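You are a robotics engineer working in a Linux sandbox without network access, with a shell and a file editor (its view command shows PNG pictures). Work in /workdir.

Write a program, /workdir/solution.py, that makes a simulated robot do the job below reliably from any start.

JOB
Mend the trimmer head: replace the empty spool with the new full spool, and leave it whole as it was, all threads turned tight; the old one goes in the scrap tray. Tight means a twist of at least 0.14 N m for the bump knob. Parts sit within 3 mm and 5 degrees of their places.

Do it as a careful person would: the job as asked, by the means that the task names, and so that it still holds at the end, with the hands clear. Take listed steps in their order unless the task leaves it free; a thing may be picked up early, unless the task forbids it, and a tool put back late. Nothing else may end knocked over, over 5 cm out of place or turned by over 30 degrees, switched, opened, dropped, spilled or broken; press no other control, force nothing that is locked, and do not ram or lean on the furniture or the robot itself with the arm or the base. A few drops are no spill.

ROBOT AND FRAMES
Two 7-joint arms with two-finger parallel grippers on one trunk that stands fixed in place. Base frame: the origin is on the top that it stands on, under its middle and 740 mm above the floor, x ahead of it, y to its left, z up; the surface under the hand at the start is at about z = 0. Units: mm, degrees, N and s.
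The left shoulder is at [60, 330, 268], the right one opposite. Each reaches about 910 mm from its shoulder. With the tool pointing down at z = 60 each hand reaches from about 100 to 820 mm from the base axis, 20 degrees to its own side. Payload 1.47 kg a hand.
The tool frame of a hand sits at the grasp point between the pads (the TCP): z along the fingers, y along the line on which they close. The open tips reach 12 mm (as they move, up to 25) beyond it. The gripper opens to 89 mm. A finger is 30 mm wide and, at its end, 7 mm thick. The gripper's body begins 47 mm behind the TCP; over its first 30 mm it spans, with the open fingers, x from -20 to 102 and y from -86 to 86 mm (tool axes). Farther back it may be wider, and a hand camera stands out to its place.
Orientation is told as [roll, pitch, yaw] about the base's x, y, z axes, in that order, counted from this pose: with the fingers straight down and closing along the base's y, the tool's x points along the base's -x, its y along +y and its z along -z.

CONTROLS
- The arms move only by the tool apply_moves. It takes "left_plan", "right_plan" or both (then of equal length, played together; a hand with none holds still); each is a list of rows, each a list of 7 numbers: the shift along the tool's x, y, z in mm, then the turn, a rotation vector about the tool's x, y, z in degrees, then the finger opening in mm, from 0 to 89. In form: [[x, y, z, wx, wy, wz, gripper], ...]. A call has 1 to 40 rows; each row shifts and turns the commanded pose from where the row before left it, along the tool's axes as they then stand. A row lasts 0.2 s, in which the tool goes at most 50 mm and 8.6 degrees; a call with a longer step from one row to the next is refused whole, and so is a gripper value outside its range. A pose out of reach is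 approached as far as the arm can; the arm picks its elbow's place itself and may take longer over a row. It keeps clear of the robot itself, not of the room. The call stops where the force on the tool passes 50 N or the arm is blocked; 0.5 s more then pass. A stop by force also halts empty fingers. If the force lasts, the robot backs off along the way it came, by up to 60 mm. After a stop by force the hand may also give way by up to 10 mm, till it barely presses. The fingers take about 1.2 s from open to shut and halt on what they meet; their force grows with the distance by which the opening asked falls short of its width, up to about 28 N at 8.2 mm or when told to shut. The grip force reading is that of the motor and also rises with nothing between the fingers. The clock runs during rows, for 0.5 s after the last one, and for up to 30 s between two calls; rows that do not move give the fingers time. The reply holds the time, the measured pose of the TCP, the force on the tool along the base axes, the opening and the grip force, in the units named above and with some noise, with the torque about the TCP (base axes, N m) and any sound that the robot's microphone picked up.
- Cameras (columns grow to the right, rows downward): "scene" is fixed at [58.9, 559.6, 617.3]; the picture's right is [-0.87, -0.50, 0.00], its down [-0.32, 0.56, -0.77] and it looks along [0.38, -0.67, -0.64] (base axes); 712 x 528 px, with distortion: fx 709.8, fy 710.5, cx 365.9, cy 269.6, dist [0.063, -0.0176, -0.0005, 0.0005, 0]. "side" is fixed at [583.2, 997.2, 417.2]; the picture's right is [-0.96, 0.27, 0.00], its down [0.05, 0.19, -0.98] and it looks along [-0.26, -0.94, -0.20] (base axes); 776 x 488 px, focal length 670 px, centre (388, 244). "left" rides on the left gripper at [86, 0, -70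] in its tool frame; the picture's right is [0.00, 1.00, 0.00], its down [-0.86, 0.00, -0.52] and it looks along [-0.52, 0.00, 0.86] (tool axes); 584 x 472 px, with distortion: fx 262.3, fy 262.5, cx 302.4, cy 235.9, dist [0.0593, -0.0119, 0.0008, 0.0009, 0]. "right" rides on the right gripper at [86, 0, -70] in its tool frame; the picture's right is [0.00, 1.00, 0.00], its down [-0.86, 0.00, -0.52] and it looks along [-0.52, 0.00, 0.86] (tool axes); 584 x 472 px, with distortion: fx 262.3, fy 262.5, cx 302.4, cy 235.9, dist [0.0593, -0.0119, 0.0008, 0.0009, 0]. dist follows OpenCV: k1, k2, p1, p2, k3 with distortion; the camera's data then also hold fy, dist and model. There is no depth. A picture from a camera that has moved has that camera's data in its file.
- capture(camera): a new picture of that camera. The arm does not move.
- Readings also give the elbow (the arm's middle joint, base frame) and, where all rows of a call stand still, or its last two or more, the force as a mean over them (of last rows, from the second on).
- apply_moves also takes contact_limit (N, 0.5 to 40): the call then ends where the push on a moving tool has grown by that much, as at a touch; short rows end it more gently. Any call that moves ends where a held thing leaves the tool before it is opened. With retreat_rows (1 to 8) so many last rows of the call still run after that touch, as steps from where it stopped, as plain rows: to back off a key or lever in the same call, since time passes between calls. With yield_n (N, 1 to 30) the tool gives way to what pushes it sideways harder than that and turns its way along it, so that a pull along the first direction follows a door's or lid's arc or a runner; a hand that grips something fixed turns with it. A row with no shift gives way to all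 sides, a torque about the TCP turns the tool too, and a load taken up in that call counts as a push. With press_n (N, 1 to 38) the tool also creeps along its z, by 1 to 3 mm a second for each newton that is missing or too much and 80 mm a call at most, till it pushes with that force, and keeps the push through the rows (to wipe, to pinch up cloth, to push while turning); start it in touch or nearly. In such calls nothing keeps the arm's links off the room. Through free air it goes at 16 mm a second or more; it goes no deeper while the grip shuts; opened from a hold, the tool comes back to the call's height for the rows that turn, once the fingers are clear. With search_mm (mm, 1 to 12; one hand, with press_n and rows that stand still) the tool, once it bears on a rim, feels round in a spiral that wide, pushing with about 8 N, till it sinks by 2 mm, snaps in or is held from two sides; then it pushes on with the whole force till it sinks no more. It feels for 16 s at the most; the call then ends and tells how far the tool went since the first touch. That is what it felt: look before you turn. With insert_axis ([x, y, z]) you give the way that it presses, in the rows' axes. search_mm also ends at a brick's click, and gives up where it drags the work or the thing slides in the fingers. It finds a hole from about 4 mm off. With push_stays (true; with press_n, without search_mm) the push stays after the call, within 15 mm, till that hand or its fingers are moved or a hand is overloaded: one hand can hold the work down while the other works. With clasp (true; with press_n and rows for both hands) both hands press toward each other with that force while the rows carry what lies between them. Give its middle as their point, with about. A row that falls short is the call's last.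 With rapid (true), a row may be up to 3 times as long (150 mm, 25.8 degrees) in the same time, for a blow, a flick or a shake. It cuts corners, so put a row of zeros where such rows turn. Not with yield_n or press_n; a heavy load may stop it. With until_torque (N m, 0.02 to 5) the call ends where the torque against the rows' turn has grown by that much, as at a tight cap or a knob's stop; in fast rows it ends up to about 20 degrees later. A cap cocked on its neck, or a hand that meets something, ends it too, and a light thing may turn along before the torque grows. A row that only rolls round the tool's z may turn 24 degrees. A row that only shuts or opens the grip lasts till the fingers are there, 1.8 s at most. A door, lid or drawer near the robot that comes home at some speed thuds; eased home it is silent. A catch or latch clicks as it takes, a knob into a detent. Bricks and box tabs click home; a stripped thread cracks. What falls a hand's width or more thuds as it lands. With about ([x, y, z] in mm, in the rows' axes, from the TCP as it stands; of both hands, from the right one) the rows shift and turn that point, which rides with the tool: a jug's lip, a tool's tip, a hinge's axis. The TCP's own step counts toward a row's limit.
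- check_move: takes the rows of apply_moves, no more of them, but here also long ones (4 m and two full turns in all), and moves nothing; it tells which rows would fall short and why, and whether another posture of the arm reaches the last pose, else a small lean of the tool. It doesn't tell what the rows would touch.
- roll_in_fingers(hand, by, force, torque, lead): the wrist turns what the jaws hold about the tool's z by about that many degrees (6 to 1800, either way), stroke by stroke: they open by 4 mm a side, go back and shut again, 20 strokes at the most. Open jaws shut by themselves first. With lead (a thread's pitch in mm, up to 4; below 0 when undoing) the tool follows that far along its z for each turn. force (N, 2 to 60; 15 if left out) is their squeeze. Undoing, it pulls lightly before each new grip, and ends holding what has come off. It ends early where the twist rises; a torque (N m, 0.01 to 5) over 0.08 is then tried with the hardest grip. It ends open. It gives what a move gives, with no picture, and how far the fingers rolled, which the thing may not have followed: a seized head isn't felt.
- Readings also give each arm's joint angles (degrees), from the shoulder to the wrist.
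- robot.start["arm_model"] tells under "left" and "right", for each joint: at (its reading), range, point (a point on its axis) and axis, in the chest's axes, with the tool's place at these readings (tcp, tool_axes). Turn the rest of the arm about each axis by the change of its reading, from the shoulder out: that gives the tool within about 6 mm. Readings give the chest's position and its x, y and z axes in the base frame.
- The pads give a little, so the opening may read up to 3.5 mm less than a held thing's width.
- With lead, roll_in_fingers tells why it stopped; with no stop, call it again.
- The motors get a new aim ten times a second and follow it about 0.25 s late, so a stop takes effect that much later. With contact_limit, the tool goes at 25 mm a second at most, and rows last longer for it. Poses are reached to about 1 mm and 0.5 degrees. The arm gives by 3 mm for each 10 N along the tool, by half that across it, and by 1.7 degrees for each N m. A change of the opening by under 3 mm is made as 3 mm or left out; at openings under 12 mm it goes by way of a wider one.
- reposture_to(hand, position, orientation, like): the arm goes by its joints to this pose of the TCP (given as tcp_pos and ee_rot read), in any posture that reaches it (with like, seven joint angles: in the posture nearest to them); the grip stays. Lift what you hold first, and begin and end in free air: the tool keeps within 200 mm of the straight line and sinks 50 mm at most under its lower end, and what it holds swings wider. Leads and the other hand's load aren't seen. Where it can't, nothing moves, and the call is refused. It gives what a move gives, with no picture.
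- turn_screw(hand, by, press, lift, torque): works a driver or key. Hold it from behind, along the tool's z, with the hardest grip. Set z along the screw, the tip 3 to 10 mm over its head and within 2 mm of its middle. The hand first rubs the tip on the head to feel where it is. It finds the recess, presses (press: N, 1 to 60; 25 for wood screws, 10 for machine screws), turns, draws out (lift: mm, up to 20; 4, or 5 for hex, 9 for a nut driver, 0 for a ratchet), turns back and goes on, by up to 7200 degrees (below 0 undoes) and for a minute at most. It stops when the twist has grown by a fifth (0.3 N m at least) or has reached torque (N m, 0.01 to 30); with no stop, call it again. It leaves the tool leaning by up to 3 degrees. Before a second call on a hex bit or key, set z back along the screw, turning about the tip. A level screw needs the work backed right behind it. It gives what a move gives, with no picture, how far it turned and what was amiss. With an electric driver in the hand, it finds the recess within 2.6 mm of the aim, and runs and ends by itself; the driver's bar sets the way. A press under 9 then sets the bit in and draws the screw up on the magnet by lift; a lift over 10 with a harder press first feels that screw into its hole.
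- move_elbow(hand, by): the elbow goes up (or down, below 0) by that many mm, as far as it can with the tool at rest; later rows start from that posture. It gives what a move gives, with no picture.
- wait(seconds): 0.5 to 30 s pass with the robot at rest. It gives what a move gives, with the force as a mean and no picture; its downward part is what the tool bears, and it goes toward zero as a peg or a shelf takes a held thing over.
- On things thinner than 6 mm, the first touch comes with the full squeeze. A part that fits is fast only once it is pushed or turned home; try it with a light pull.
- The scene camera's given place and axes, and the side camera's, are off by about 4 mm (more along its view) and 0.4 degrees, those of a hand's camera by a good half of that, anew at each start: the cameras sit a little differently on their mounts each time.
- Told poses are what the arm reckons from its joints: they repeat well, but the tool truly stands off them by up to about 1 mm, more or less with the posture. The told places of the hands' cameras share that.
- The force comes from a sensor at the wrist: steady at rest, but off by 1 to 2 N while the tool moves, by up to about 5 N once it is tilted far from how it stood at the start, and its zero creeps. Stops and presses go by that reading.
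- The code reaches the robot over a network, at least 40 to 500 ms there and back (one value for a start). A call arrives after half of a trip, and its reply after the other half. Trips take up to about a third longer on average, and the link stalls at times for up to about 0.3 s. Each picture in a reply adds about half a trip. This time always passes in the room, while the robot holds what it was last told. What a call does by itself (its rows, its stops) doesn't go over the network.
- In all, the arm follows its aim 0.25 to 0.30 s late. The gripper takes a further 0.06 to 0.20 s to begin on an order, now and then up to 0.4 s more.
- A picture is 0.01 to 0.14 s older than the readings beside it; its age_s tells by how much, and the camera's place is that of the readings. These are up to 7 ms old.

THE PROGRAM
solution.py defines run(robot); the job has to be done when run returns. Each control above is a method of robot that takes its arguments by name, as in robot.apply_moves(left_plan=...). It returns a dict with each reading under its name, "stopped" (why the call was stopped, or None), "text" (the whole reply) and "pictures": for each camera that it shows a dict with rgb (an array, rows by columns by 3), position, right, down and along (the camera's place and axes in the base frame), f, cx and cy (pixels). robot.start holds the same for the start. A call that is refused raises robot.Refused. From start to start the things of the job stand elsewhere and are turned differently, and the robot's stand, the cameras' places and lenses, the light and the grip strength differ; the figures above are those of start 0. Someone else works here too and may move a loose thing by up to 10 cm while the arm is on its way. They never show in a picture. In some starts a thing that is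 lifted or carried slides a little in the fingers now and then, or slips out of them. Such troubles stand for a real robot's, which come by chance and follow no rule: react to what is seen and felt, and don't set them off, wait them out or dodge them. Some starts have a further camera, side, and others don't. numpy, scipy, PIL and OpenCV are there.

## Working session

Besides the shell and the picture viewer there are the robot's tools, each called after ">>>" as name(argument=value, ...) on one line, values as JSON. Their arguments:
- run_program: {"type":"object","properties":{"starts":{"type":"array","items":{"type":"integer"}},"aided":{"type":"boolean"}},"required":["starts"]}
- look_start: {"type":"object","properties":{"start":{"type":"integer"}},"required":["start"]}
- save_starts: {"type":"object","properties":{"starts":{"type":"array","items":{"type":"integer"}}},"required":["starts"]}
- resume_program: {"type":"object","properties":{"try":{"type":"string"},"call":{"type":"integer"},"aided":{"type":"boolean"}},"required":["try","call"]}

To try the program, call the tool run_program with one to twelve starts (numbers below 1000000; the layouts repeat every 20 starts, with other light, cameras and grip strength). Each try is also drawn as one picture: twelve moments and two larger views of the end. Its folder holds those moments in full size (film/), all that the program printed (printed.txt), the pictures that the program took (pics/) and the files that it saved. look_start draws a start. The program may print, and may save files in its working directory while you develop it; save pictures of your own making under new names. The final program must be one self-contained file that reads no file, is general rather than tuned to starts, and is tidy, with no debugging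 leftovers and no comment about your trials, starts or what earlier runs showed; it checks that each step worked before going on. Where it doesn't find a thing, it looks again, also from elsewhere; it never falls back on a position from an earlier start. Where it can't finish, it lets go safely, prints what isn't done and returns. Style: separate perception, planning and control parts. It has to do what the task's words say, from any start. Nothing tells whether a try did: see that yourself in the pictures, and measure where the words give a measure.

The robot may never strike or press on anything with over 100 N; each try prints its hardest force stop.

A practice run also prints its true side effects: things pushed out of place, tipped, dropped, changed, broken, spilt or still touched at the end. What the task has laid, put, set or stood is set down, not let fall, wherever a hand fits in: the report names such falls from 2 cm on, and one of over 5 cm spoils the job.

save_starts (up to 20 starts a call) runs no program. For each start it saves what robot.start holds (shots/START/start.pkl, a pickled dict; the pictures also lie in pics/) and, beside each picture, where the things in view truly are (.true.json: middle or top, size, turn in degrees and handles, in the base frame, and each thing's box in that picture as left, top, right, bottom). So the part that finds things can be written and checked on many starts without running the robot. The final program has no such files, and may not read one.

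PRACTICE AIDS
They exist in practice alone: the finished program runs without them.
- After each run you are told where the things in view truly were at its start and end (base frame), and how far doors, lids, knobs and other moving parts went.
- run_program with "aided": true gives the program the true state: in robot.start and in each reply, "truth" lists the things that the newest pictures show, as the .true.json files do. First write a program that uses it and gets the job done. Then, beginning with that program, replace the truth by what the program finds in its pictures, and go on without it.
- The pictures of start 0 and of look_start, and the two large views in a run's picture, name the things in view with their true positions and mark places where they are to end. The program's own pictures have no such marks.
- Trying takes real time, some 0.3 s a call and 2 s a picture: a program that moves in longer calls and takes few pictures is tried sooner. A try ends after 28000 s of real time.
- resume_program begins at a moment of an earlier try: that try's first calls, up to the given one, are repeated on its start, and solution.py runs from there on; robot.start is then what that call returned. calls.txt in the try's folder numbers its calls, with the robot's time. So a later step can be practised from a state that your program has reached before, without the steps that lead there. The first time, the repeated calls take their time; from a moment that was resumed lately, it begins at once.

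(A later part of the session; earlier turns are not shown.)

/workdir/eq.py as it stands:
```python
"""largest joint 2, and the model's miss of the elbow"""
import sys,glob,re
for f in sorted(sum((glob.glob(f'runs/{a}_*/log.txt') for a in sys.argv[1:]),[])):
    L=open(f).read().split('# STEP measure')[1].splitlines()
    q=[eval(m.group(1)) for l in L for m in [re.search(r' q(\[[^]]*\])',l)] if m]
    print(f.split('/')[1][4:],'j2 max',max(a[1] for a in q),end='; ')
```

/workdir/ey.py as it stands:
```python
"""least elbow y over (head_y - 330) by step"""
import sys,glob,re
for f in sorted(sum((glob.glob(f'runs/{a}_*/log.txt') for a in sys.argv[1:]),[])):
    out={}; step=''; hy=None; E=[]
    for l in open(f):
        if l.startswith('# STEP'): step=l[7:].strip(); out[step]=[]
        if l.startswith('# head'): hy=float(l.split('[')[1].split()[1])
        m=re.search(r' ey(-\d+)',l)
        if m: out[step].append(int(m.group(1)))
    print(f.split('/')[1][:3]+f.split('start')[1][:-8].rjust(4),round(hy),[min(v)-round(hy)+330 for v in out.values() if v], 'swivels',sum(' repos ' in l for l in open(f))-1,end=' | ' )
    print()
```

>>> run_program(starts=[205,212,213,214,215,216,217,218,219,222,224,225])

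```text
start 205: the program ran to its end; ended at 491 s after 332 calls; force stops 0; side effects: none; picture: runs/039_start205/film.png
truly, at the start (base frame, mm): full spool middle [353.0, 65.0, 26.0], turned -46.0 degrees; spool cover middle [308.0, -100.0, 81.0], turned -90.0 degrees; bump knob middle [308.0, -100.0, 108.0], turned -90.0 degrees; scrap top [368.0, -300.0, 4.0], turned -90.0 degrees; trimmer head leaflet middle [586.0, -49.0, 133.0], turned -96.0 degrees; scrap tray middle [368.0, -300.0, 16.0], turned -90.0 degrees; air filter pod middle [404.0, 285.0, 28.0], turned -90.0 degrees; carburetor middle [322.0, 279.0, 32.0], turned -90.0 degrees; cap nut middle [272.0, 271.0, 20.0], turned -90.0 degrees
truly, at the end (base frame, mm): full spool middle [309.0, -100.0, 70.0], turned -41.0 degrees; spool cover middle [308.0, -100.0, 81.0], turned -96.0 degrees; bump knob middle [308.0, -100.0, 108.0], turned 75.0 degrees; empty spool middle [368.0, -290.0, 30.0], turned -134.0 degrees; scrap top [368.0, -300.0, 4.0], turned -90.0 degrees; trimmer head leaflet middle [586.0, -49.0, 133.0], turned -96.0 degrees; scrap tray middle [368.0, -300.0, 16.0], turned -90.0 degrees; engine leaflet middle [617.0, 560.0, 133.0], turned -90.0 degrees; small spark plug middle [320.0, 371.0, 39.0], turned -90.0 degrees; reed block middle [404.0, 367.0, 28.0], turned -90.0 degrees; finned head middle [443.0, 485.0, 12.0], turned 0.0 degrees
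The spool is changed and the knob is tight.

start 212: the program ran to its end; ended at 465 s after 321 calls; force stops 0; side effects: none; picture: runs/039_start212/film.png
truly, at the start (base frame, mm): full spool middle [86.0, 112.0, 26.0], turned 140.0 degrees; spool cover middle [258.0, -100.0, 81.0], turned -90.0 degrees; bump knob middle [258.0, -100.0, 108.0], turned -90.0 degrees; scrap top [318.0, -300.0, 4.0], turned -90.0 degrees; trimmer head leaflet middle [531.0, -178.0, 133.0], turned -87.0 degrees; scrap tray middle [318.0, -300.0, 16.0], turned -90.0 degrees; air filter pod middle [354.0, 285.0, 28.0], turned -90.0 degrees
truly, at the end (base frame, mm): full spool middle [259.0, -99.0, 70.0], turned 65.0 degrees; spool cover middle [258.0, -100.0, 81.0], turned -91.0 degrees; bump knob middle [258.0, -100.0, 108.0], turned 100.0 degrees; empty spool middle [320.0, -292.0, 30.0], turned -130.0 degrees; scrap top [318.0, -300.0, 4.0], turned -90.0 degrees; trimmer head leaflet middle [531.0, -178.0, 133.0], turned -87.0 degrees; scrap tray middle [318.0, -300.0, 16.0], turned -90.0 degrees; engine leaflet middle [566.0, 560.0, 133.0], turned -90.0 degrees; reed block middle [354.0, 367.0, 28.0], turned -90.0 degrees; finned head middle [393.0, 485.0, 12.0], turned 0.0 degrees; cylinder barrel middle [393.0, 625.0, 27.0], turned -180.0 degrees; small spark plug middle [270.0, 371.0, 39.0], turned -90.0 degrees
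The spool is changed and the knob is tight.

start 213: the program ran to its end; ended at 555 s after 323 calls; force stops 0; side effects: none; picture: runs/039_start213/film.png
truly, at the start (base frame, mm): full spool middle [273.0, 77.0, 26.0], turned 139.0 degrees; spool cover middle [308.0, -150.0, 81.0], turned -90.0 degrees; bump knob middle [308.0, -150.0, 108.0], turned -90.0 degrees; scrap top [368.0, -350.0, 4.0], turned -90.0 degrees; scrap tray middle [368.0, -350.0, 16.0], turned -90.0 degrees; trimmer head leaflet middle [603.0, -173.0, 133.0], turned -91.0 degrees; carburetor middle [322.0, 229.0, 32.0], turned -90.0 degrees; air filter pod middle [404.0, 235.0, 28.0], turned -90.0 degrees; cap nut middle [272.0, 221.0, 20.0], turned -90.0 degrees
truly, at the end (base frame, mm): full spool middle [308.0, -150.0, 70.0], turned 142.0 degrees; spool cover middle [308.0, -150.0, 81.0], turned -100.0 degrees; bump knob middle [308.0, -150.0, 108.0], turned 84.0 degrees; empty spool middle [368.0, -348.0, 30.0], turned -130.0 degrees; scrap top [368.0, -350.0, 4.0], turned -90.0 degrees; trimmer head leaflet middle [603.0, -173.0, 133.0], turned -91.0 degrees; scrap tray middle [368.0, -350.0, 16.0], turned -90.0 degrees; engine leaflet middle [617.0, 510.0, 133.0], turned -90.0 degrees; cylinder barrel middle [443.0, 575.0, 27.0], turned 180.0 degrees; finned head middle [443.0, 435.0, 12.0], turned 0.0 degrees
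The spool is changed and the knob is tight.

start 214: the program ran to its end; ended at 494 s after 325 calls; force stops 0; side effects: none; picture: runs/039_start214/film.png
truly, at the start (base frame, mm): full spool middle [174.0, 155.0, 26.0], turned 158.0 degrees; spool cover middle [258.0, -50.0, 81.0], turned -90.0 degrees; bump knob middle [258.0, -50.0, 108.0], turned -90.0 degrees; scrap top [318.0, -250.0, 4.0], turned -90.0 degrees; trimmer head leaflet middle [529.0, 6.0, 133.0], turned -92.0 degrees; scrap tray middle [318.0, -250.0, 16.0], turned -90.0 degrees; air filter pod middle [354.0, 335.0, 28.0], turned -90.0 degrees; carburetor middle [272.0, 329.0, 32.0], turned -90.0 degrees; cap nut middle [222.0, 321.0, 20.0], turned -90.0 degrees; plug cap middle [270.0, 377.0, 30.0], turned -90.0 degrees; cap nut middle [222.0, 357.0, 20.0], turned -90.0 degrees; reed block middle [354.0, 417.0, 28.0], turned -90.0 degrees
truly, at the end (base frame, mm): full spool middle [259.0, -50.0, 70.0], turned 158.0 degrees; spool cover middle [258.0, -50.0, 81.0], turned -90.0 degrees; bump knob middle [258.0, -50.0, 108.0], turned -6.0 degrees; empty spool middle [319.0, -242.0, 30.0], turned -130.0 degrees; scrap top [318.0, -250.0, 4.0], turned -90.0 degrees; trimmer head leaflet middle [529.0, 6.0, 133.0], turned -92.0 degrees; scrap tray middle [318.0, -250.0, 16.0], turned -90.0 degrees; engine leaflet middle [567.0, 610.0, 133.0], turned -90.0 degrees; reed block middle [354.0, 417.0, 28.0], turned -90.0 degrees; small spark plug middle [270.0, 421.0, 39.0], turned -90.0 degrees
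The spool is changed and the knob is tight.

start 215: the program ran to its end; ended at 542 s after 333 calls; force stops 0; side effects: none; picture: runs/039_start215/film.png
truly, at the start (base frame, mm): full spool middle [251.0, 90.0, 26.0], turned 24.0 degrees; spool cover middle [208.0, -100.0, 81.0], turned -90.0 degrees; bump knob middle [208.0, -100.0, 108.0], turned -90.0 degrees; scrap top [268.0, -300.0, 4.0], turned -90.0 degrees; trimmer head leaflet middle [494.0, -153.0, 133.0], turned -96.0 degrees; scrap tray middle [268.0, -300.0, 16.0], turned -90.0 degrees; air filter pod middle [304.0, 285.0, 28.0], turned -90.0 degrees
truly, at the end (base frame, mm): full spool middle [208.0, -100.0, 70.0], turned 24.0 degrees; spool cover middle [208.0, -100.0, 81.0], turned -91.0 degrees; bump knob middle [208.0, -100.0, 108.0], turned 65.0 degrees; empty spool middle [285.0, -296.0, 30.0], turned -131.0 degrees; scrap top [268.0, -300.0, 4.0], turned -90.0 degrees; trimmer head leaflet middle [494.0, -153.0, 133.0], turned -96.0 degrees; scrap tray middle [268.0, -300.0, 16.0], turned -90.0 degrees; engine leaflet middle [516.0, 560.0, 133.0], turned -90.0 degrees
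The spool is changed and the knob is tight.

start 216: the program ran to its end; ended at 492 s after 344 calls; force stops 0; side effects: none; picture: runs/039_start216/film.png
truly, at the start (base frame, mm): full spool middle [366.0, -6.0, 26.0], turned -95.0 degrees; spool cover middle [258.0, -50.0, 81.0], turned -90.0 degrees; bump knob middle [258.0, -50.0, 108.0], turned -90.0 degrees; scrap top [318.0, -250.0, 4.0], turned -90.0 degrees; scrap tray middle [318.0, -250.0, 16.0], turned -90.0 degrees; trimmer head leaflet middle [547.0, 20.0, 133.0], turned -83.0 degrees
truly, at the end (base frame, mm): full spool middle [258.0, -50.0, 70.0], turned -5.0 degrees; spool cover middle [258.0, -50.0, 81.0], turned -90.0 degrees; bump knob middle [258.0, -50.0, 108.0], turned -8.0 degrees; empty spool middle [317.0, -242.0, 30.0], turned -130.0 degrees; scrap top [318.0, -250.0, 4.0], turned -90.0 degrees; trimmer head leaflet middle [547.0, 20.0, 133.0], turned -83.0 degrees; scrap tray middle [318.0, -250.0, 16.0], turned -90.0 degrees; engine leaflet middle [566.0, 610.0, 133.0], turned -90.0 degrees; reed block middle [354.0, 417.0, 28.0], turned -90.0 degrees; small spark plug middle [270.0, 421.0, 39.0], turned -90.0 degrees; finned head middle [393.0, 535.0, 12.0], turned 0.0 degrees; plug cap middle [270.0, 377.0, 30.0], turned -90.0 degrees; air filter pod middle [354.0, 335.0, 28.0], turned -90.0 degrees
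The spool is changed and the knob is tight.

start 217: the program ran to its end; ended at 576 s after 327 calls; force stops 0; side effects: none; picture: runs/039_start217/film.png
truly, at the start (base frame, mm): full spool middle [301.0, 81.0, 26.0], turned -113.0 degrees; spool cover middle [258.0, -50.0, 81.0], turned -90.0 degrees; bump knob middle [258.0, -50.0, 108.0], turned -90.0 degrees; scrap top [318.0, -250.0, 4.0], turned -90.0 degrees; trimmer head leaflet middle [509.0, 16.0, 133.0], turned -92.0 degrees; scrap tray middle [318.0, -250.0, 16.0], turned -90.0 degrees; air filter pod middle [354.0, 335.0, 28.0], turned -90.0 degrees; carburetor middle [272.0, 329.0, 32.0], turned -90.0 degrees; cap nut middle [222.0, 321.0, 20.0], turned -90.0 degrees
truly, at the end (base frame, mm): full spool middle [258.0, -50.0, 70.0], turned -68.0 degrees; spool cover middle [258.0, -50.0, 81.0], turned -93.0 degrees; bump knob middle [258.0, -50.0, 108.0], turned 39.0 degrees; empty spool middle [319.0, -246.0, 30.0], turned -131.0 degrees; scrap top [318.0, -250.0, 4.0], turned -90.0 degrees; trimmer head leaflet middle [509.0, 16.0, 133.0], turned -92.0 degrees; scrap tray middle [318.0, -250.0, 16.0], turned -90.0 degrees; engine leaflet middle [567.0, 610.0, 133.0], turned -90.0 degrees; reed block middle [354.0, 417.0, 28.0], turned -90.0 degrees; small spark plug middle [270.0, 421.0, 39.0], turned -90.0 degrees
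The spool is changed and the knob is tight.

start 218: the program ran to its end; ended at 502 s after 339 calls; force stops 0; side effects: none; picture: runs/039_start218/film.png
truly, at the start (base frame, mm): full spool middle [234.0, 145.0, 26.0], turned 69.0 degrees; spool cover middle [258.0, -50.0, 81.0], turned -90.0 degrees; bump knob middle [258.0, -50.0, 108.0], turned -90.0 degrees; scrap top [318.0, -250.0, 4.0], turned -90.0 degrees; trimmer head leaflet middle [528.0, 69.0, 133.0], turned -81.0 degrees; scrap tray middle [318.0, -250.0, 16.0], turned -90.0 degrees; air filter pod middle [354.0, 335.0, 28.0], turned -90.0 degrees; carburetor middle [272.0, 329.0, 32.0], turned -90.0 degrees
truly, at the end (base frame, mm): full spool middle [259.0, -50.0, 70.0], turned 65.0 degrees; spool cover middle [258.0, -50.0, 81.0], turned -100.0 degrees; bump knob middle [258.0, -50.0, 108.0], turned 61.0 degrees; empty spool middle [318.0, -247.0, 30.0], turned -132.0 degrees; scrap top [318.0, -250.0, 4.0], turned -90.0 degrees; trimmer head leaflet middle [528.0, 69.0, 133.0], turned -81.0 degrees; scrap tray middle [318.0, -250.0, 16.0], turned -90.0 degrees; engine leaflet middle [567.0, 610.0, 133.0], turned -90.0 degrees; reed block middle [354.0, 417.0, 28.0], turned -90.0 degrees; small spark plug middle [270.0, 421.0, 39.0], turned -90.0 degrees; finned head middle [393.0, 535.0, 12.0], turned 0.0 degrees
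The spool is changed and the knob is tight.

start 219: the program ran to its end; ended at 514 s after 323 calls; force stops 0; side effects: none; picture: runs/039_start219/film.png
truly, at the start (base frame, mm): full spool middle [170.0, 58.0, 26.0], turned -122.0 degrees; spool cover middle [308.0, -50.0, 81.0], turned -90.0 degrees; bump knob middle [308.0, -50.0, 108.0], turned -90.0 degrees; scrap top [368.0, -250.0, 4.0], turned -90.0 degrees; trimmer head leaflet middle [599.0, -29.0, 133.0], turned -85.0 degrees; scrap tray middle [368.0, -250.0, 16.0], turned -90.0 degrees; carburetor middle [322.0, 329.0, 32.0], turned -90.0 degrees; air filter pod middle [404.0, 335.0, 28.0], turned -90.0 degrees; cap nut middle [272.0, 321.0, 20.0], turned -90.0 degrees; plug cap middle [320.0, 377.0, 30.0], turned -90.0 degrees; cap nut middle [272.0, 357.0, 20.0], turned -90.0 degrees
truly, at the end (base frame, mm): full spool middle [309.0, -50.0, 70.0], turned -122.0 degrees; spool cover middle [308.0, -50.0, 81.0], turned -95.0 degrees; bump knob middle [308.0, -50.0, 108.0], turned 84.0 degrees; empty spool middle [370.0, -248.0, 30.0], turned -131.0 degrees; scrap top [368.0, -250.0, 4.0], turned -90.0 degrees; trimmer head leaflet middle [599.0, -29.0, 133.0], turned -85.0 degrees; scrap tray middle [368.0, -250.0, 16.0], turned -90.0 degrees; small spark plug middle [320.0, 421.0, 39.0], turned -90.0 degrees; reed block middle [404.0, 417.0, 28.0], turned -90.0 degrees; plug cap middle [320.0, 377.0, 30.0], turned -90.0 degrees; engine leaflet middle [617.0, 610.0, 133.0], turned -90.0 degrees; finned head middle [443.0, 535.0, 12.0], turned 0.0 degrees; air filter pod middle [404.0, 335.0, 28.0], turned -90.0 degrees
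The spool is changed and the knob is tight.

start 222: the program ran to its end; ended at 662 s after 343 calls; force stops 0; side effects: none; picture: runs/039_start222/film.png
truly, at the start (base frame, mm): full spool middle [169.0, 30.0, 26.0], turned 129.0 degrees; spool cover middle [208.0, -150.0, 81.0], turned -90.0 degrees; bump knob middle [208.0, -150.0, 108.0], turned -90.0 degrees; scrap top [268.0, -350.0, 4.0], turned -90.0 degrees; trimmer head leaflet middle [412.0, -28.0, 133.0], turned -85.0 degrees; air filter pod middle [304.0, 235.0, 28.0], turned -90.0 degrees; scrap tray middle [268.0, -350.0, 16.0], turned -90.0 degrees; carburetor middle [222.0, 229.0, 32.0], turned -90.0 degrees
truly, at the end (base frame, mm): full spool middle [208.0, -150.0, 70.0], turned 129.0 degrees; spool cover middle [208.0, -150.0, 81.0], turned -91.0 degrees; bump knob middle [208.0, -150.0, 108.0], turned 123.0 degrees; empty spool middle [285.0, -343.0, 30.0], turned -130.0 degrees; scrap top [268.0, -350.0, 4.0], turned -90.0 degrees; trimmer head leaflet middle [412.0, -28.0, 133.0], turned -85.0 degrees; scrap tray middle [268.0, -350.0, 16.0], turned -90.0 degrees; engine leaflet middle [517.0, 510.0, 133.0], turned -90.0 degrees
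The spool is changed and the knob is tight.

start 224: the program ran to its end; ended at 519 s after 341 calls; force stops 0; side effects: none; picture: runs/039_start224/film.png
truly, at the start (base frame, mm): full spool middle [294.0, 171.0, 26.0], turned 153.0 degrees; spool cover middle [208.0, -50.0, 81.0], turned -90.0 degrees; bump knob middle [208.0, -50.0, 108.0], turned -90.0 degrees; scrap top [268.0, -250.0, 4.0], turned -90.0 degrees; trimmer head leaflet middle [482.0, -124.0, 133.0], turned -87.0 degrees; scrap tray middle [268.0, -250.0, 16.0], turned -90.0 degrees; air filter pod middle [304.0, 335.0, 28.0], turned -90.0 degrees; carburetor middle [222.0, 329.0, 32.0], turned -90.0 degrees
truly, at the end (base frame, mm): full spool middle [209.0, -49.0, 70.0], turned 153.0 degrees; spool cover middle [208.0, -50.0, 81.0], turned -90.0 degrees; bump knob middle [208.0, -50.0, 108.0], turned 84.0 degrees; empty spool middle [277.0, -239.0, 30.0], turned -130.0 degrees; scrap top [268.0, -250.0, 4.0], turned -90.0 degrees; trimmer head leaflet middle [482.0, -124.0, 133.0], turned -87.0 degrees; scrap tray middle [268.0, -250.0, 16.0], turned -90.0 degrees; engine leaflet middle [516.0, 610.0, 133.0], turned -90.0 degrees; reed block middle [304.0, 417.0, 28.0], turned -90.0 degrees; finned head middle [343.0, 535.0, 12.0], turned 0.0 degrees
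The spool is changed and the knob is tight.

start 225: the program ran to its end; ended at 529 s after 350 calls; force stops 0; side effects: none; picture: runs/039_start225/film.png
truly, at the start (base frame, mm): full spool middle [353.0, 66.0, 26.0], turned -46.0 degrees; spool cover middle [308.0, -100.0, 81.0], turned -90.0 degrees; bump knob middle [308.0, -100.0, 108.0], turned -90.0 degrees; scrap top [368.0, -300.0, 4.0], turned -90.0 degrees; trimmer head leaflet middle [586.0, -49.0, 133.0], turned -96.0 degrees; carburetor middle [322.0, 279.0, 32.0], turned -90.0 degrees; air filter pod middle [404.0, 285.0, 28.0], turned -90.0 degrees; cap nut middle [272.0, 271.0, 20.0], turned -90.0 degrees; scrap tray middle [368.0, -300.0, 16.0], turned -90.0 degrees; plug cap middle [320.0, 327.0, 30.0], turned -90.0 degrees; cap nut middle [272.0, 307.0, 20.0], turned -90.0 degrees; reed block middle [404.0, 367.0, 28.0], turned -90.0 degrees; small spark plug middle [320.0, 371.0, 39.0], turned -90.0 degrees; cap nut middle [272.0, 343.0, 20.0], turned -90.0 degrees
truly, at the end (base frame, mm): full spool middle [308.0, -100.0, 70.0], turned -35.0 degrees; spool cover middle [308.0, -100.0, 81.0], turned -91.0 degrees; bump knob middle [308.0, -100.0, 108.0], turned 5.0 degrees; empty spool middle [364.0, -294.0, 30.0], turned -134.0 degrees; scrap top [368.0, -300.0, 4.0], turned -90.0 degrees; trimmer head leaflet middle [586.0, -49.0, 133.0], turned -96.0 degrees; scrap tray middle [368.0, -300.0, 16.0], turned -90.0 degrees; engine leaflet middle [616.0, 560.0, 133.0], turned -90.0 degrees; small spark plug middle [320.0, 371.0, 39.0], turned -90.0 degrees; reed block middle [404.0, 367.0, 28.0], turned -90.0 degrees; finned head middle [443.0, 485.0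, 12.0], turned 0.0 degrees
The spool is changed and the knob is tight.
```

```bash
cd /workdir; python3 ev.py 039; python3 ey.py 039; python3 eq.py 039
```

```text
039_start205 
039_start212 
039_start213 
039_start214 twist 0.79 69.70
039_start215 
039_start216 above 3.50 in screw the knob tight
039_start217 
039_start218 hold empty spool [-1.  0. 57.] ax[0.1 0. ] was [-1.   0.  53.3] ax[0.1 0. ]; above 2.90 in screw the knob tight; twist 0.74 226.20
039_start219 
039_start222 above 2.80 in screw the knob tight
039_start224 
039_start225 171 slip in put in the full spool; ! lost full spool [353.6  65.4 154.5] ax[0.1 0.2]; ! fallen full spool [351.2  67.1   0. ] ax[0. 0.] 0.00 o0.99 f1.00 s1.00; above 3.40 in screw the knob tight; twist 0.77 200.00
039 205 -100 [222, 196, 205, 203, 256, 257, 185, 159] swivels 13 | 
039 212 -100 [222, 174, 181, 224, 205, 161, 202, 117] swivels 9 | 
039 213 -150 [273, 240, 172, 236, 256, 277, 243, 175] swivels 9 | 
039 214 -50 [171, 138, 117, 129, 178, 124, 160, 99] swivels 12 | 
039 215 -100 [221, 139, 176, 168, 152, 163, 152, 81] swivels 16 | 
039 216 -50 [172, 135, 114, 126, 160, 145, 155, 87] swivels 13 | 
039 217 -50 [171, 134, 117, 142, 166, 157, 141, 110] swivels 14 | 
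039 218 -50 [172, 135, 119, 117, 162, 161, 134, 97] swivels 9 | 
039 219 -51 [172, 157, 133, 194, 189, 149, 199, 119] swivels 6 | 
039 222 -150 [272, 172, 156, 201, 159, 165, 151, 135] swivels 21 | 
039 224 -50 [175, 110, 141, 130, 108, 112, 144, 67] swivels 20 | 
039 225 -100 [222, 193, 195, 180, 236, 261, 218, 157] swivels 12 | 
start205 j2 max -22; start212 j2 max -29; start213 j2 max 24; start214 j2 max -27; start215 j2 max -29; start216 j2 max -12; start217 j2 max -30; start218 j2 max -26; start219 j2 max -20; start222 j2 max 7; start224 j2 max -22; start225 j2 max -26; 
```

```bash
cd /workdir && ls && cat build.py && wc -l src/* && cat src/p0_head.py src/p1_perception.py
```

```text
__pycache__
build.py
dev.py
eq.py
ev.py
ey.py
falls.py
kin.py
lib.py
main.py
mont.py
moved.py
off.py
offrun.py
pics
runs
shots
sol_019.py
solution.py
src
src_022
start0
sub.py
t1.py
t10.py
t11.py
t12.py
t13.py
t14.py
t15.py
t16.py
t17.py
t18.py
t19.py
t2.py
t20.py
t21.py
t22.py
t23.py
t24.py
t25.py
t3.py
t4.py
t5.py
t6.py
t7.py
t8.py
t9.py
v
import glob,sys
src=''.join(open(f).read() for f in sorted(glob.glob('/workdir/src/p[0-9]*.py')))
open('/workdir/main.py','w').write(src)
if len(sys.argv)>1:
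    open('/workdir/solution.py','w').write(src+''.join(open('/workdir/src/'+a).read() for a in sys.argv[1:] if a!='final'))
    1 src/cfg.py
   39 src/debug.py
   38 src/drop.py
    8 src/lean.py
  111 src/p0_head.py
  397 src/p1_perception.py
  235 src/p2_planning.py
  182 src/p3_hand.py
  450 src/p4_job.py
   24 src/probe.py
   28 src/probe2.py
   25 src/probe3.py
   10 src/slide.py
 1548 total
"""Change the spool of a trimmer head.

The right hand does the work and its camera does the looking: knob off, cover off, empty
spool into the scrap tray, full spool in, cover snapped on, knob screwed tight.
Units: mm, degrees, N and N m, in the robot's base frame unless said otherwise.
"""
import itertools
from contextlib import suppress
from dataclasses import dataclass
from functools import cached_property, partial

import cv2
import numpy as np
from scipy import ndimage
from scipy.optimize import least_squares
from scipy.spatial.transform import Rotation

# ======================================================================================
# The parts and the hand
# ======================================================================================

UP = np.array([0.0, 0.0, 1.0])


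@dataclass(frozen=True)
class Part:
    """A round part. Heights count from its underside, as it sits in the head."""
    name: str
    colour: str
    profile: tuple      # outline as (radius, height) from the bottom up
    bore: float         # radius of the hole in its top face, 0 for none
    seat: float         # height of its underside in the assembled head
    grip: float         # height of the grasp point while the fingers hold it
    width: float        # finger opening while they hold it

    @property
    def radius(self):
        return max(r for r, _ in self.profile)

    @property
    def height(self):
        return self.profile[-1][1]


SPOOL_PROFILE = ((38.5, 0.5), (39, 25), (21, 25), (21, 50.7))
KNOB = Part("bump knob", "black", ((25, 0), (25, 14.3), (22.3, 18.7), (15, 22), (6, 23)), 0, 96, 25.5, 49.7)
COVER = Part("spool cover", "orange", ((46, 0), (46, 7), (52, 7), (52, 9.4), (26.5, 9.4), (26.5, 26)),
             22, 68, 33.5, 52.5)
EMPTY_SPOOL = Part("empty spool", "grey", SPOOL_PROFILE, 8.25, 44, 53, 41.6)
FULL_SPOOL = Part("full spool", "green", SPOOL_PROFILE, 8.25, 44, 53, 41.6)

STUD_TOP = 109.0
THREAD_START = 104.0        # underside of the knob where its thread first bears on the stud
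THREAD_PITCH = 1.25
HEAD_RADIUS = 52.0
PLATE_HALF, PLATE_TOP = 66.0, 10.0
TRAY_HALF, TRAY_FLOOR, TRAY_RIM = 70.0, 4.0, 32.0
ROBOT_FEET = (((0, 0), 62), ((60, 330), 70), ((60, -330), 70))      # middle and radius


def fingertip_reach(opening):
    """How far the fingertips stand beyond the grasp point."""
    return float(np.interp(opening, (0, 42, 50, 56, 70, 89), (24.2, 23.6, 22.5, 21.7, 18.2, 12)))


def turn(vector):
    """The rotation matrix of a rotation vector in degrees."""
    return cv2.Rodrigues(np.radians(np.asarray(vector, float)))[0]


def turn_between(start, end):
    """The shortest turn, as a rotation vector in degrees, from one direction to another."""
    axis = np.cross(start, end)
    size = np.linalg.norm(axis)
    return axis / max(size, 1e-9) * np.degrees(np.arctan2(size, np.dot(start, end)))


def tool_axes(roll, pitch, yaw):
    """The tool's axes, as columns, for an orientation as the robot tells it."""
    return Rotation.from_euler("xyz", (roll, pitch, yaw), degrees=True).as_matrix() @ np.diag([-1.0, 1.0, -1.0])


@dataclass(frozen=True)
class Pose:
    """A frame. That of a part has its origin in the middle of the underside and z along its axis."""
    origin: np.ndarray
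    axes: np.ndarray

    @staticmethod
    def upright(xy, z):
        return Pose(np.array([xy[0], xy[1], z], float), np.eye(3))

    @property
    def xy(self):
        return self.origin[:2]

    @property
    def tilt(self):
        return float(np.degrees(np.arccos(np.clip(self.axes[2, 2], -1, 1))))

    def apply(self, points):
        return np.asarray(points, float) @ self.axes.T + self.origin

    def then(self, inner):
        return Pose(self.apply(inner.origin), self.axes @ inner.axes)

    def inverse(self):
        return Pose(-self.axes.T @ self.origin, self.axes.T)


COVER_DISC = Part("cover disc", "orange", COVER.profile[2:4], 0, 68, 0, 0)
# ======================================================================================
# Perception
# ======================================================================================

CELL = 4.0
GRID_X, GRID_Y = np.meshgrid(np.arange(-40, 640, CELL), np.arange(-660, 460, CELL), indexing="ij")
RING_ANGLES = np.linspace(0, 2 * np.pi, 72, endpoint=False)
TALL = 400.0                # height assumed for whatever is neither bare table nor a known thing
CERTAIN = 0.5               # score from which a fit counts as the part


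def ring(radius, height):
    return np.stack([radius * np.cos(RING_ANGLES), radius * np.sin(RING_ANGLES),
                     np.full(len(RING_ANGLES), float(height))], -1)


def rim_points(part, pose):
    return pose.apply(np.vstack([ring(radius, height) for radius, height in part.profile]))


def is_possible(part, pose):
    """Whether the part would be neither in the table nor in the robot."""
    return rim_points(part, pose)[:, 2].min() > -5 and all(np.linalg.norm(pose.xy - xy) > r for xy, r in ROBOT_FEET)


def sample(image, pixels, outside=0.0):
    """The image's values at pixel positions, interpolated."""
    return ndimage.map_coordinates(image, [pixels[..., 1], pixels[..., 0]], output=np.float32,
                                   order=1, cval=outside)


def fill_hull(mask, pixels):
    hull = cv2.convexHull(np.round(np.clip(pixels, -4000, 4000) * 16).astype(np.int32))
    cv2.fillConvexPoly(mask, hull, 1, shift=4)


def log_colour(rgb, blur):
    return np.log(cv2.GaussianBlur(rgb.astype(np.float32), (0, 0), blur) + 6)


def greenness(logs):
    return logs[..., 1] - (logs[..., 0] + logs[..., 2]) / 2


def table_tint(rgb):
    """The table's colour, less its brightness, from a picture that is mostly table."""
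    logs = log_colour(rgb, 1.5)[:rgb.shape[0] // 2].reshape(-1, 3)
    green = greenness(logs)
    level = np.percentile(green, 75)
    for _ in range(3):
        table = abs(green - level) < 0.03
        level = np.median(green[table])
    return np.median(logs[table] - logs[table, 1:2], axis=0)


class View:
    """A picture of the hand camera, with its colours taken relative to the table's."""

    def __init__(self, picture, hand, opening, tint, mount):
        self.rgb, self.hand, self.opening, self.tint = picture["rgb"], hand, opening, tint
        u, _, vt = np.linalg.svd(np.array([picture["right"], picture["down"], picture["along"]], float).T)
        self.told = Pose(np.array(picture["position"], float), u @ vt)
        self.focal = np.array([picture["f"], picture.get("fy", picture["f"])], float)
        self.centre = np.array([picture["cx"], picture["cy"]], float)
        self.distortion = np.array(picture.get("dist", np.zeros(5)), float)
        self.set_mount(mount)

    def set_mount(self, mount):
        """Correct the told place of the camera by a shift and a turn in its own axes."""
        self.camera = self.told.then(Pose(np.asarray(mount[:3], float), turn(mount[3:])))

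    def project(self, points):
        local = (np.asarray(points, float) - self.camera.origin) @ self.camera.axes
        x, y = np.moveaxis(np.clip(local[..., :2] / np.maximum(local[..., 2:], 1), -2, 2), -1, 0)
        k1, k2, p1, p2, k3 = self.distortion
        r2 = x * x + y * y
        gain = 1 + r2 * (k1 + r2 * (k2 + r2 * k3))
        return np.stack([x * gain + 2 * p1 * x * y + p2 * (r2 + 2 * x * x),
                         y * gain + p1 * (r2 + 2 * y * y) + 2 * p2 * x * y], -1) * self.focal + self.centre

    def pixels_per_mm(self, point):
        return self.focal[0] / max((point - self.camera.origin) @ self.camera.axes[:, 2], 1)

    def from_above(self, image, height):
        """The image laid on the grid, as if all that it shows were at this height."""
        return sample(image, self.project(np.stack([GRID_X, GRID_Y, np.full_like(GRID_X, height)], -1)))

    @cached_property
    def unhidden(self):
        """1 where the hand's own fingers and body are not in the way."""
        hidden = np.zeros(self.rgb.shape[:2], np.uint8)
        inner, tip = self.opening / 2, fingertip_reach(self.opening)
        links = (((12, -1, 8, tip + 1), (17, -1, 13, tip - 35)),
                 ((17, -1, 20, tip - 22), (24, -1, 46, tip - 62)))
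        for side in (-1, 1):
            for sections in links:
                corners = [(x, side * (inner + y), z) for depth, near, far, z in sections
                           for x in (-depth, depth) for y in (near, far)]
                fill_hull(hidden, self.project(self.hand.apply(corners)))
        hidden[int(self.project(self.hand.apply((0, 0, -36)))[1]):] = 1
        return 1 - cv2.dilate(hidden, np.ones((5, 5), np.uint8))

    @cached_property
    def exposure(self):
        """The logarithm of the table's colour in this picture."""
        logs = log_colour(self.rgb, 1.5) - self.tint
        table = (abs(greenness(logs)) < 0.03) & (abs(logs[..., 0] - logs[..., 2]) < 0.12) & (self.unhidden > 0)
        return self.tint + (np.percentile(logs[table, 1], 60) if table.sum() > 2000 else np.log(140))

    @cached_property
    def masks(self):
        """For each colour, 1 at the pixels that have it."""
        logs = log_colour(self.rgb, 1.2) - self.exposure
        red, light, blue = logs[..., 0] - logs[..., 1], logs[..., 1], logs[..., 2] - logs[..., 1]
        green = greenness(logs)
        neutral = (green < -0.04) & (abs(red - blue) < 0.15)
        masks = {"table": (green > -0.04) & (green < 0.07) & (abs(red - blue) < 0.2) & (light > -1.0),
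                 "orange": red > 0.42,
                 "green": (green > 0.09) & (red < 0.0),
                 "blue": (blue - red > 0.13) & (green < -0.04) & (light < 0.4),
                 "black": neutral & (light < -0.55),
                 "grey": neutral & (light > -1.1) & (light < 0.3)}
        return {name: (mask * self.unhidden).astype(np.float32) for name, mask in masks.items()}

    @cached_property
    def contrasts(self):
        """For each colour, an image that steps down by about 1 at the edge of a part of that colour."""
        red, green, blue = np.moveaxis(np.exp(log_colour(self.rgb, 0.7) - self.exposure), -1, 0)
        return {"orange": (red - green) / 0.6,
                "green": np.minimum(green - (red + blue) / 2, 0.2) / 0.2,
                "black": -np.minimum(red, 1.1) / 0.5,
                "grey": np.minimum((red + blue) / 2 - green, 0.08) / 0.06,
                "light": green / 0.6}

    def silhouette(self, part, pose):
        mask = np.zeros(self.rgb.shape[:2], np.uint8)
        rings = [self.project(pose.apply(ring(r, z))) for r, z in part.profile]
        for lower, upper in zip(rings, rings[1:]):
            fill_hull(mask, np.vstack([lower, upper]))
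        return mask


@dataclass
class Edges:
    """Points on a part's rims, and the edges that a view shows near them."""
    view: View
    points: np.ndarray      # in the part's frame
    normals: np.ndarray     # in the picture
    pixels: np.ndarray
    expected: int           # how many points should have shown an edge

    def misfit(self, pose):
        return np.sum((self.view.project(pose.apply(self.points)) - self.pixels) * self.normals, axis=1)


def trace_edges(view, part, pose, reach):
    """Look across the part's outline and the rim of its bore for edges, up to reach pixels off."""
    silhouette = view.silhouette(part, pose)
    rims = [(r, z, view.contrasts[part.colour], False) for r, z in part.profile]
    top_shows = (view.camera.origin - pose.apply((0, 0, part.height))) @ pose.axes[:, 2] > 0
    if part.bore and top_shows:
        rims.append((part.bore, part.height, -view.contrasts["orange" if part is COVER else "light"], True))
    offsets = np.arange(-reach - 1, reach + 1.01, 0.5)
    found, expected = [], 0
    for radius, height, contrast, is_bore in rims:
        points = ring(radius, height)
        pixels = view.project(pose.apply(points))
        along = np.roll(pixels, -1, 0) - np.roll(pixels, 1, 0)
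        normals = along[:, ::-1] * (1, -1) / np.maximum(np.linalg.norm(along, axis=1, keepdims=True), 1e-6)
        normals *= np.sign(np.sum(normals * (pixels - pixels.mean(0))))
        lines = pixels[:, None] + offsets[:, None] * normals[:, None]
        shows = sample(view.unhidden, lines).min(1) > 0.9
        if not is_bore:
            shows &= sample(silhouette, pixels + 1.5 * normals) < 0.3
        values = sample(contrast, lines)
        steps = values[:, :-4] - values[:, 4:]
        best = np.clip(np.argmax(steps * (1 - 0.3 * (offsets[2:-2] / reach) ** 2), axis=1), 1, steps.shape[1] - 2)
        before, peak, after = (steps[np.arange(len(best)), best + i] for i in (-1, 0, 1))
        between = np.clip((before - after) / np.minimum(2 * (before - 2 * peak + after), -1e-6), -1, 1)
        edge = pixels + (offsets[2:-2][best] + 0.5 * between)[:, None] * normals
        keep = shows & (peak > 0.15)
        expected += int(shows.sum())
        found.append((points[keep], normals[keep], edge[keep]))
    return Edges(view, *(np.vstack(column) for column in zip(*found)), expected)


@dataclass
class Fit:
    pose: Pose
    outline: float      # share of the outline that lies on an edge
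    fill: float         # share of the silhouette that has the part's colour
    seen: float         # share of the silhouette that the hand doesn't hide

    @property
    def score(self):
        return self.outline * self.fill


def judge(views, part, pose):
    """How well the views bear out that the part has this pose."""
    outline, fill, seen = [], [], []
    for view in views:
        edges = trace_edges(view, part, pose, 3)
        outline.append(np.sum(abs(edges.misfit(pose)) < 1.2) / max(edges.expected, 30))
        inside = cv2.erode(view.silhouette(part, pose), np.ones((3, 3), np.uint8))
        seen.append(np.sum(inside * view.unhidden) / max(inside.sum(), 1))
        if part.bore:
            hole = np.zeros_like(inside)
            fill_hull(hole, view.project(pose.apply(ring(part.bore + 1, part.height))))
            inside[hole > 0] = 0
        fill.append(np.sum(inside * view.masks[part.colour]) / max(np.sum(inside * view.unhidden), 1))
    return Fit(pose, float(np.mean(outline)), float(np.mean(fill)), float(np.mean(seen)))


def nudged(pose, step, frame):
    """The pose shifted and turned by a six-vector, along and about the axes of frame."""
    return Pose(pose.origin + frame @ step[:3], turn(frame @ step[3:]) @ pose.axes)


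def fit_pose(views, part, guess, spread, frame=np.eye(3)):
    """Fit the part's rims to the edges. spread: how far each of the six freedoms may be off."""
    spread = np.asarray(spread, float)
    step = np.zeros(6)
    for reach_mm in (max(spread[:3]), max(spread[:3]) / 2, 2, 1):
        pose = nudged(guess, step * spread, frame)
        traces = [trace_edges(view, part, pose, np.clip(reach_mm * view.pixels_per_mm(pose.origin), 2.5, 25))
                  for view in views]

        def residuals(trial):
            moved = nudged(guess, trial * spread, frame)
            return np.concatenate([edges.misfit(moved) for edges in traces] + [trial])

        step = least_squares(residuals, step, loss="cauchy", f_scale=max(0.5, reach_mm / 3), max_nfev=15).x
    return judge(views, part, nudged(guess, step * spread, frame))


def best_of(fits):
    return max(fits, key=lambda fit: fit.score, default=None)


def patch_match(view, colour, radius, height):
    """For each cell, how well the view shows a lone round patch of this colour there, at this height."""
    painted, shown = (view.from_above(image, height) for image in (view.masks[colour], view.unhidden))
    span = np.arange(-int(radius / CELL) - 5, int(radius / CELL) + 6) * CELL
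    distance = np.hypot(*np.meshgrid(span, span))
    disc, surround = distance < radius - 2, abs(distance - radius - 12) < 6

    def share(image, region):
        return cv2.filter2D(image, -1, (region / region.sum()).astype(np.float32))

    return share(painted, disc) / np.maximum(share(shown, disc), 0.7) - share(painted, surround)


def peaks_of(match, apart, count=4):
    peaks = np.argwhere((match == ndimage.maximum_filter(match, apart)) & (match > 0.25))
    return sorted(map(tuple, peaks), key=lambda peak: -match[peak])[:count]


def find_upright(view, part, floor):
    """Fits of the part standing on a surface of this height."""
    widest = max(z for r, z in part.profile if r == part.radius)
    match = patch_match(view, part.colour, part.radius, floor + widest)
    return [fit_pose([view], part, Pose.upright((GRID_X[peak], GRID_Y[peak]), floor), (10, 10, 0, 0, 0, 0))
            for peak in peaks_of(match, int(part.radius / CELL))]


def overlap(views, part, pose):
    """How well the part's silhouettes cover the patches of its colour, from 0 to 1."""
    shares = []
    for view in views:
        inside = view.silhouette(part, pose) * view.unhidden
        near = cv2.dilate(inside, np.ones((21, 21), np.uint8))
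        painted = view.masks[part.colour] * near
        shares.append(np.sum(painted * inside) / max(np.sum(np.maximum(painted, inside)), 1))
    return float(np.mean(shares))


def shows_socket(views, middle):
    """Whether the views show the dark threaded hole of the knob's underside round this point."""
    hole, face = (np.median([sample(view.contrasts["light"], view.project(middle + ring(radius, 0)))
                             for view in views]) for radius in (2, 11))
    note("socket", hole / max(face, 1e-6))
    return hole < 0.7 * face


def fits_round(views, part, middle):
    """Fits of the part with its middle near this point: those that lie level, and those that lean."""
    def centred(lean):
        return Pose(middle - turn(lean)[:, 2] * 0.42 * part.height, turn(lean))

    leans = [centred(tilt * side) for tilt in (25, 55, 90, 125, 155) for side in ring(1, 0)[::6]]
    leans.sort(key=lambda pose: -overlap(views, part, pose))
    rough = [fit_pose(views, part, pose, (8, 8, 8, 15, 15, 0), pose.axes).pose
             for pose in leans[:5] + [centred((0, 0, 0)), centred((180, 0, 0))]]
    leaning = [fit_pose(views, part, pose, (3, 3, 3, 6, 6, 0), pose.axes) for pose in rough]
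    x, y, _ = best_of(leaning).pose.apply((0, 0, part.height / 2))
    level = [best_of(fit_pose(views, part, Pose(np.array([x, y, floor + z]), turn(lean)), (6, 6, 0, 0, 0, 0))
                     for floor in (0, TRAY_FLOOR)) for z, lean in ((0, (0, 0, 0)), (part.height, (180, 0, 0)))]
    if part is KNOB:
        del level[0 if shows_socket(views, level[1].pose.origin) else 1]
    return level, leaning


def find_fallen(views, part, head, ground):
    """The best fit of the part lying anyhow, from views from several sides. Level poses count for more.

    ground holds the height of what the part could lie on, for each cell.
    """
    heights = np.arange(12.0, 130, 10)
    match = np.stack([np.median([patch_match(view, part.colour, 0.9 * part.radius, z) for view in views], axis=0)
                      for z in heights], -1)
    known = ground < TALL
    highest = ndimage.maximum_filter(ground * known, int(2 * part.radius / CELL)) + part.radius + 6
    match = (match - 0.3 * ~known[..., None]) * (heights < highest[..., None])
    rated = [(0.2, fit_pose(views, part, Pose.upright(head, part.seat + 3), (1, 1, 8, 0, 0, 0)))]
    for i, j, k in peaks_of(match, (int(part.radius / CELL),) * 2 + (7,), count=3):
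        middle = np.array([GRID_X[i, j], GRID_Y[i, j], heights[k]])
        showing = [view for view in views if judge([view], part, Pose.upright(middle, heights[k] - 10)).seen > 0.6]
        if len(showing) > 1:
            level, leaning = fits_round(showing, part, middle)
            rated += [(0.1, fit) for fit in level] + [(0, fit) for fit in leaning]
    rated = [(bonus, fit) for bonus, fit in rated if is_possible(part, fit.pose)]
    for bonus, fit in rated:
        note("   cand", bonus, fit.pose, fit.pose.tilt, fit)
    return max(rated, key=lambda entry: entry[0] + entry[1].score)[1]


def fit_held(view, part, hold):
    """The part's pose in the hand, given what it was. Mostly it has stayed, or slid straight down."""
    hand = view.hand
    slid = best_of(fit_pose([view], part, hand.then(Pose(hold.origin + (0, 0, depth), hold.axes)),
                            (2, 1, 2, 0, 0, 0), hand.axes) for depth in (0, 4, 8, 12))
    free = fit_pose([view], part, slid.pose, (6, 1, 4, 0, 6, 0), hand.axes)
    note("held", part.name, hand.inverse().then(slid.pose), slid, hand.inverse().then(free.pose), free)
    if free.score > max(slid.score + 0.2, CERTAIN):
        return hand.inverse().then(free.pose)
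    shift = hand.inverse().then(slid.pose).origin - hold.origin
    return Pose(hold.origin + shift * (abs(shift) > (3, 3, 2)) * (slid.score > 0.4), hold.axes)


def calibrate(views, guess):
    """The head's axis and the error of the camera's mount, from views of the cover from several sides."""
    spread = np.array([5, 5, 2, 2, 2, 0.25, 0.25, 0.25])
    step = np.zeros(8)

    def assume(trial):
        for view in views:
            view.set_mount((trial * spread)[2:])
        return Pose.upright(guess + (trial * spread)[:2], COVER.seat)

    for reach in (12, 5, 2.5):
        traces = [trace_edges(view, COVER_DISC, assume(step), reach) for view in views]

        def residuals(trial):
            pose = assume(trial)
            return np.concatenate([edges.misfit(pose) for edges in traces] + [3 * trial])

        step = least_squares(residuals, step, loss="soft_l1", f_scale=reach / 5, max_nfev=20).x
    return judge(views, COVER_DISC, assume(step)), (step * spread)[2:]


@dataclass
class Tray:
    xy: np.ndarray
    yaw: float

    def local(self, x, y):
        """Points of the table along the tray's own sides, from its middle."""
        c, s = np.cos(np.radians(self.yaw)), np.sin(np.radians(self.yaw))
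        dx, dy = x - self.xy[0], y - self.xy[1]
        return c * dx + s * dy, c * dy - s * dx

    def outside_by(self, x, y):
        return np.maximum(*np.abs(self.local(x, y))) - TRAY_HALF

    def shows_in(self, view):
        """Whether the view bears out that the tray stands here."""
        outside = self.outside_by(GRID_X, GRID_Y)
        blue, table = (view.from_above(view.masks[colour], TRAY_RIM / 2) > 0.5 for colour in ("blue", "table"))
        amiss = np.sum(table & (outside < -14)) + np.sum(blue & (abs(outside - 26) < 12))
        note("tray", np.sum(blue & (outside < 0)), amiss)
        return amiss < 0.08 * np.sum(blue & (outside < 0))


def find_tray(view):
    """The blue square of the tray's size, or None."""
    blue = ndimage.binary_closing(view.from_above(view.masks["blue"], TRAY_RIM - 4) > 0.5, iterations=2)
    labels, count = ndimage.label(ndimage.binary_opening(ndimage.binary_fill_holes(blue), iterations=2))
    for label in range(1, count + 1):
        cells = np.stack([GRID_X[labels == label], GRID_Y[labels == label]], -1).astype(np.float32)
        middle, sides, yaw = cv2.minAreaRect(cells)
        square = max(abs(np.array(sides) - 2 * TRAY_HALF)) < 20
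        if square and len(cells) * CELL ** 2 > 0.7 * sides[0] * sides[1]:
            return Tray(np.array(middle), yaw)
    return None
```

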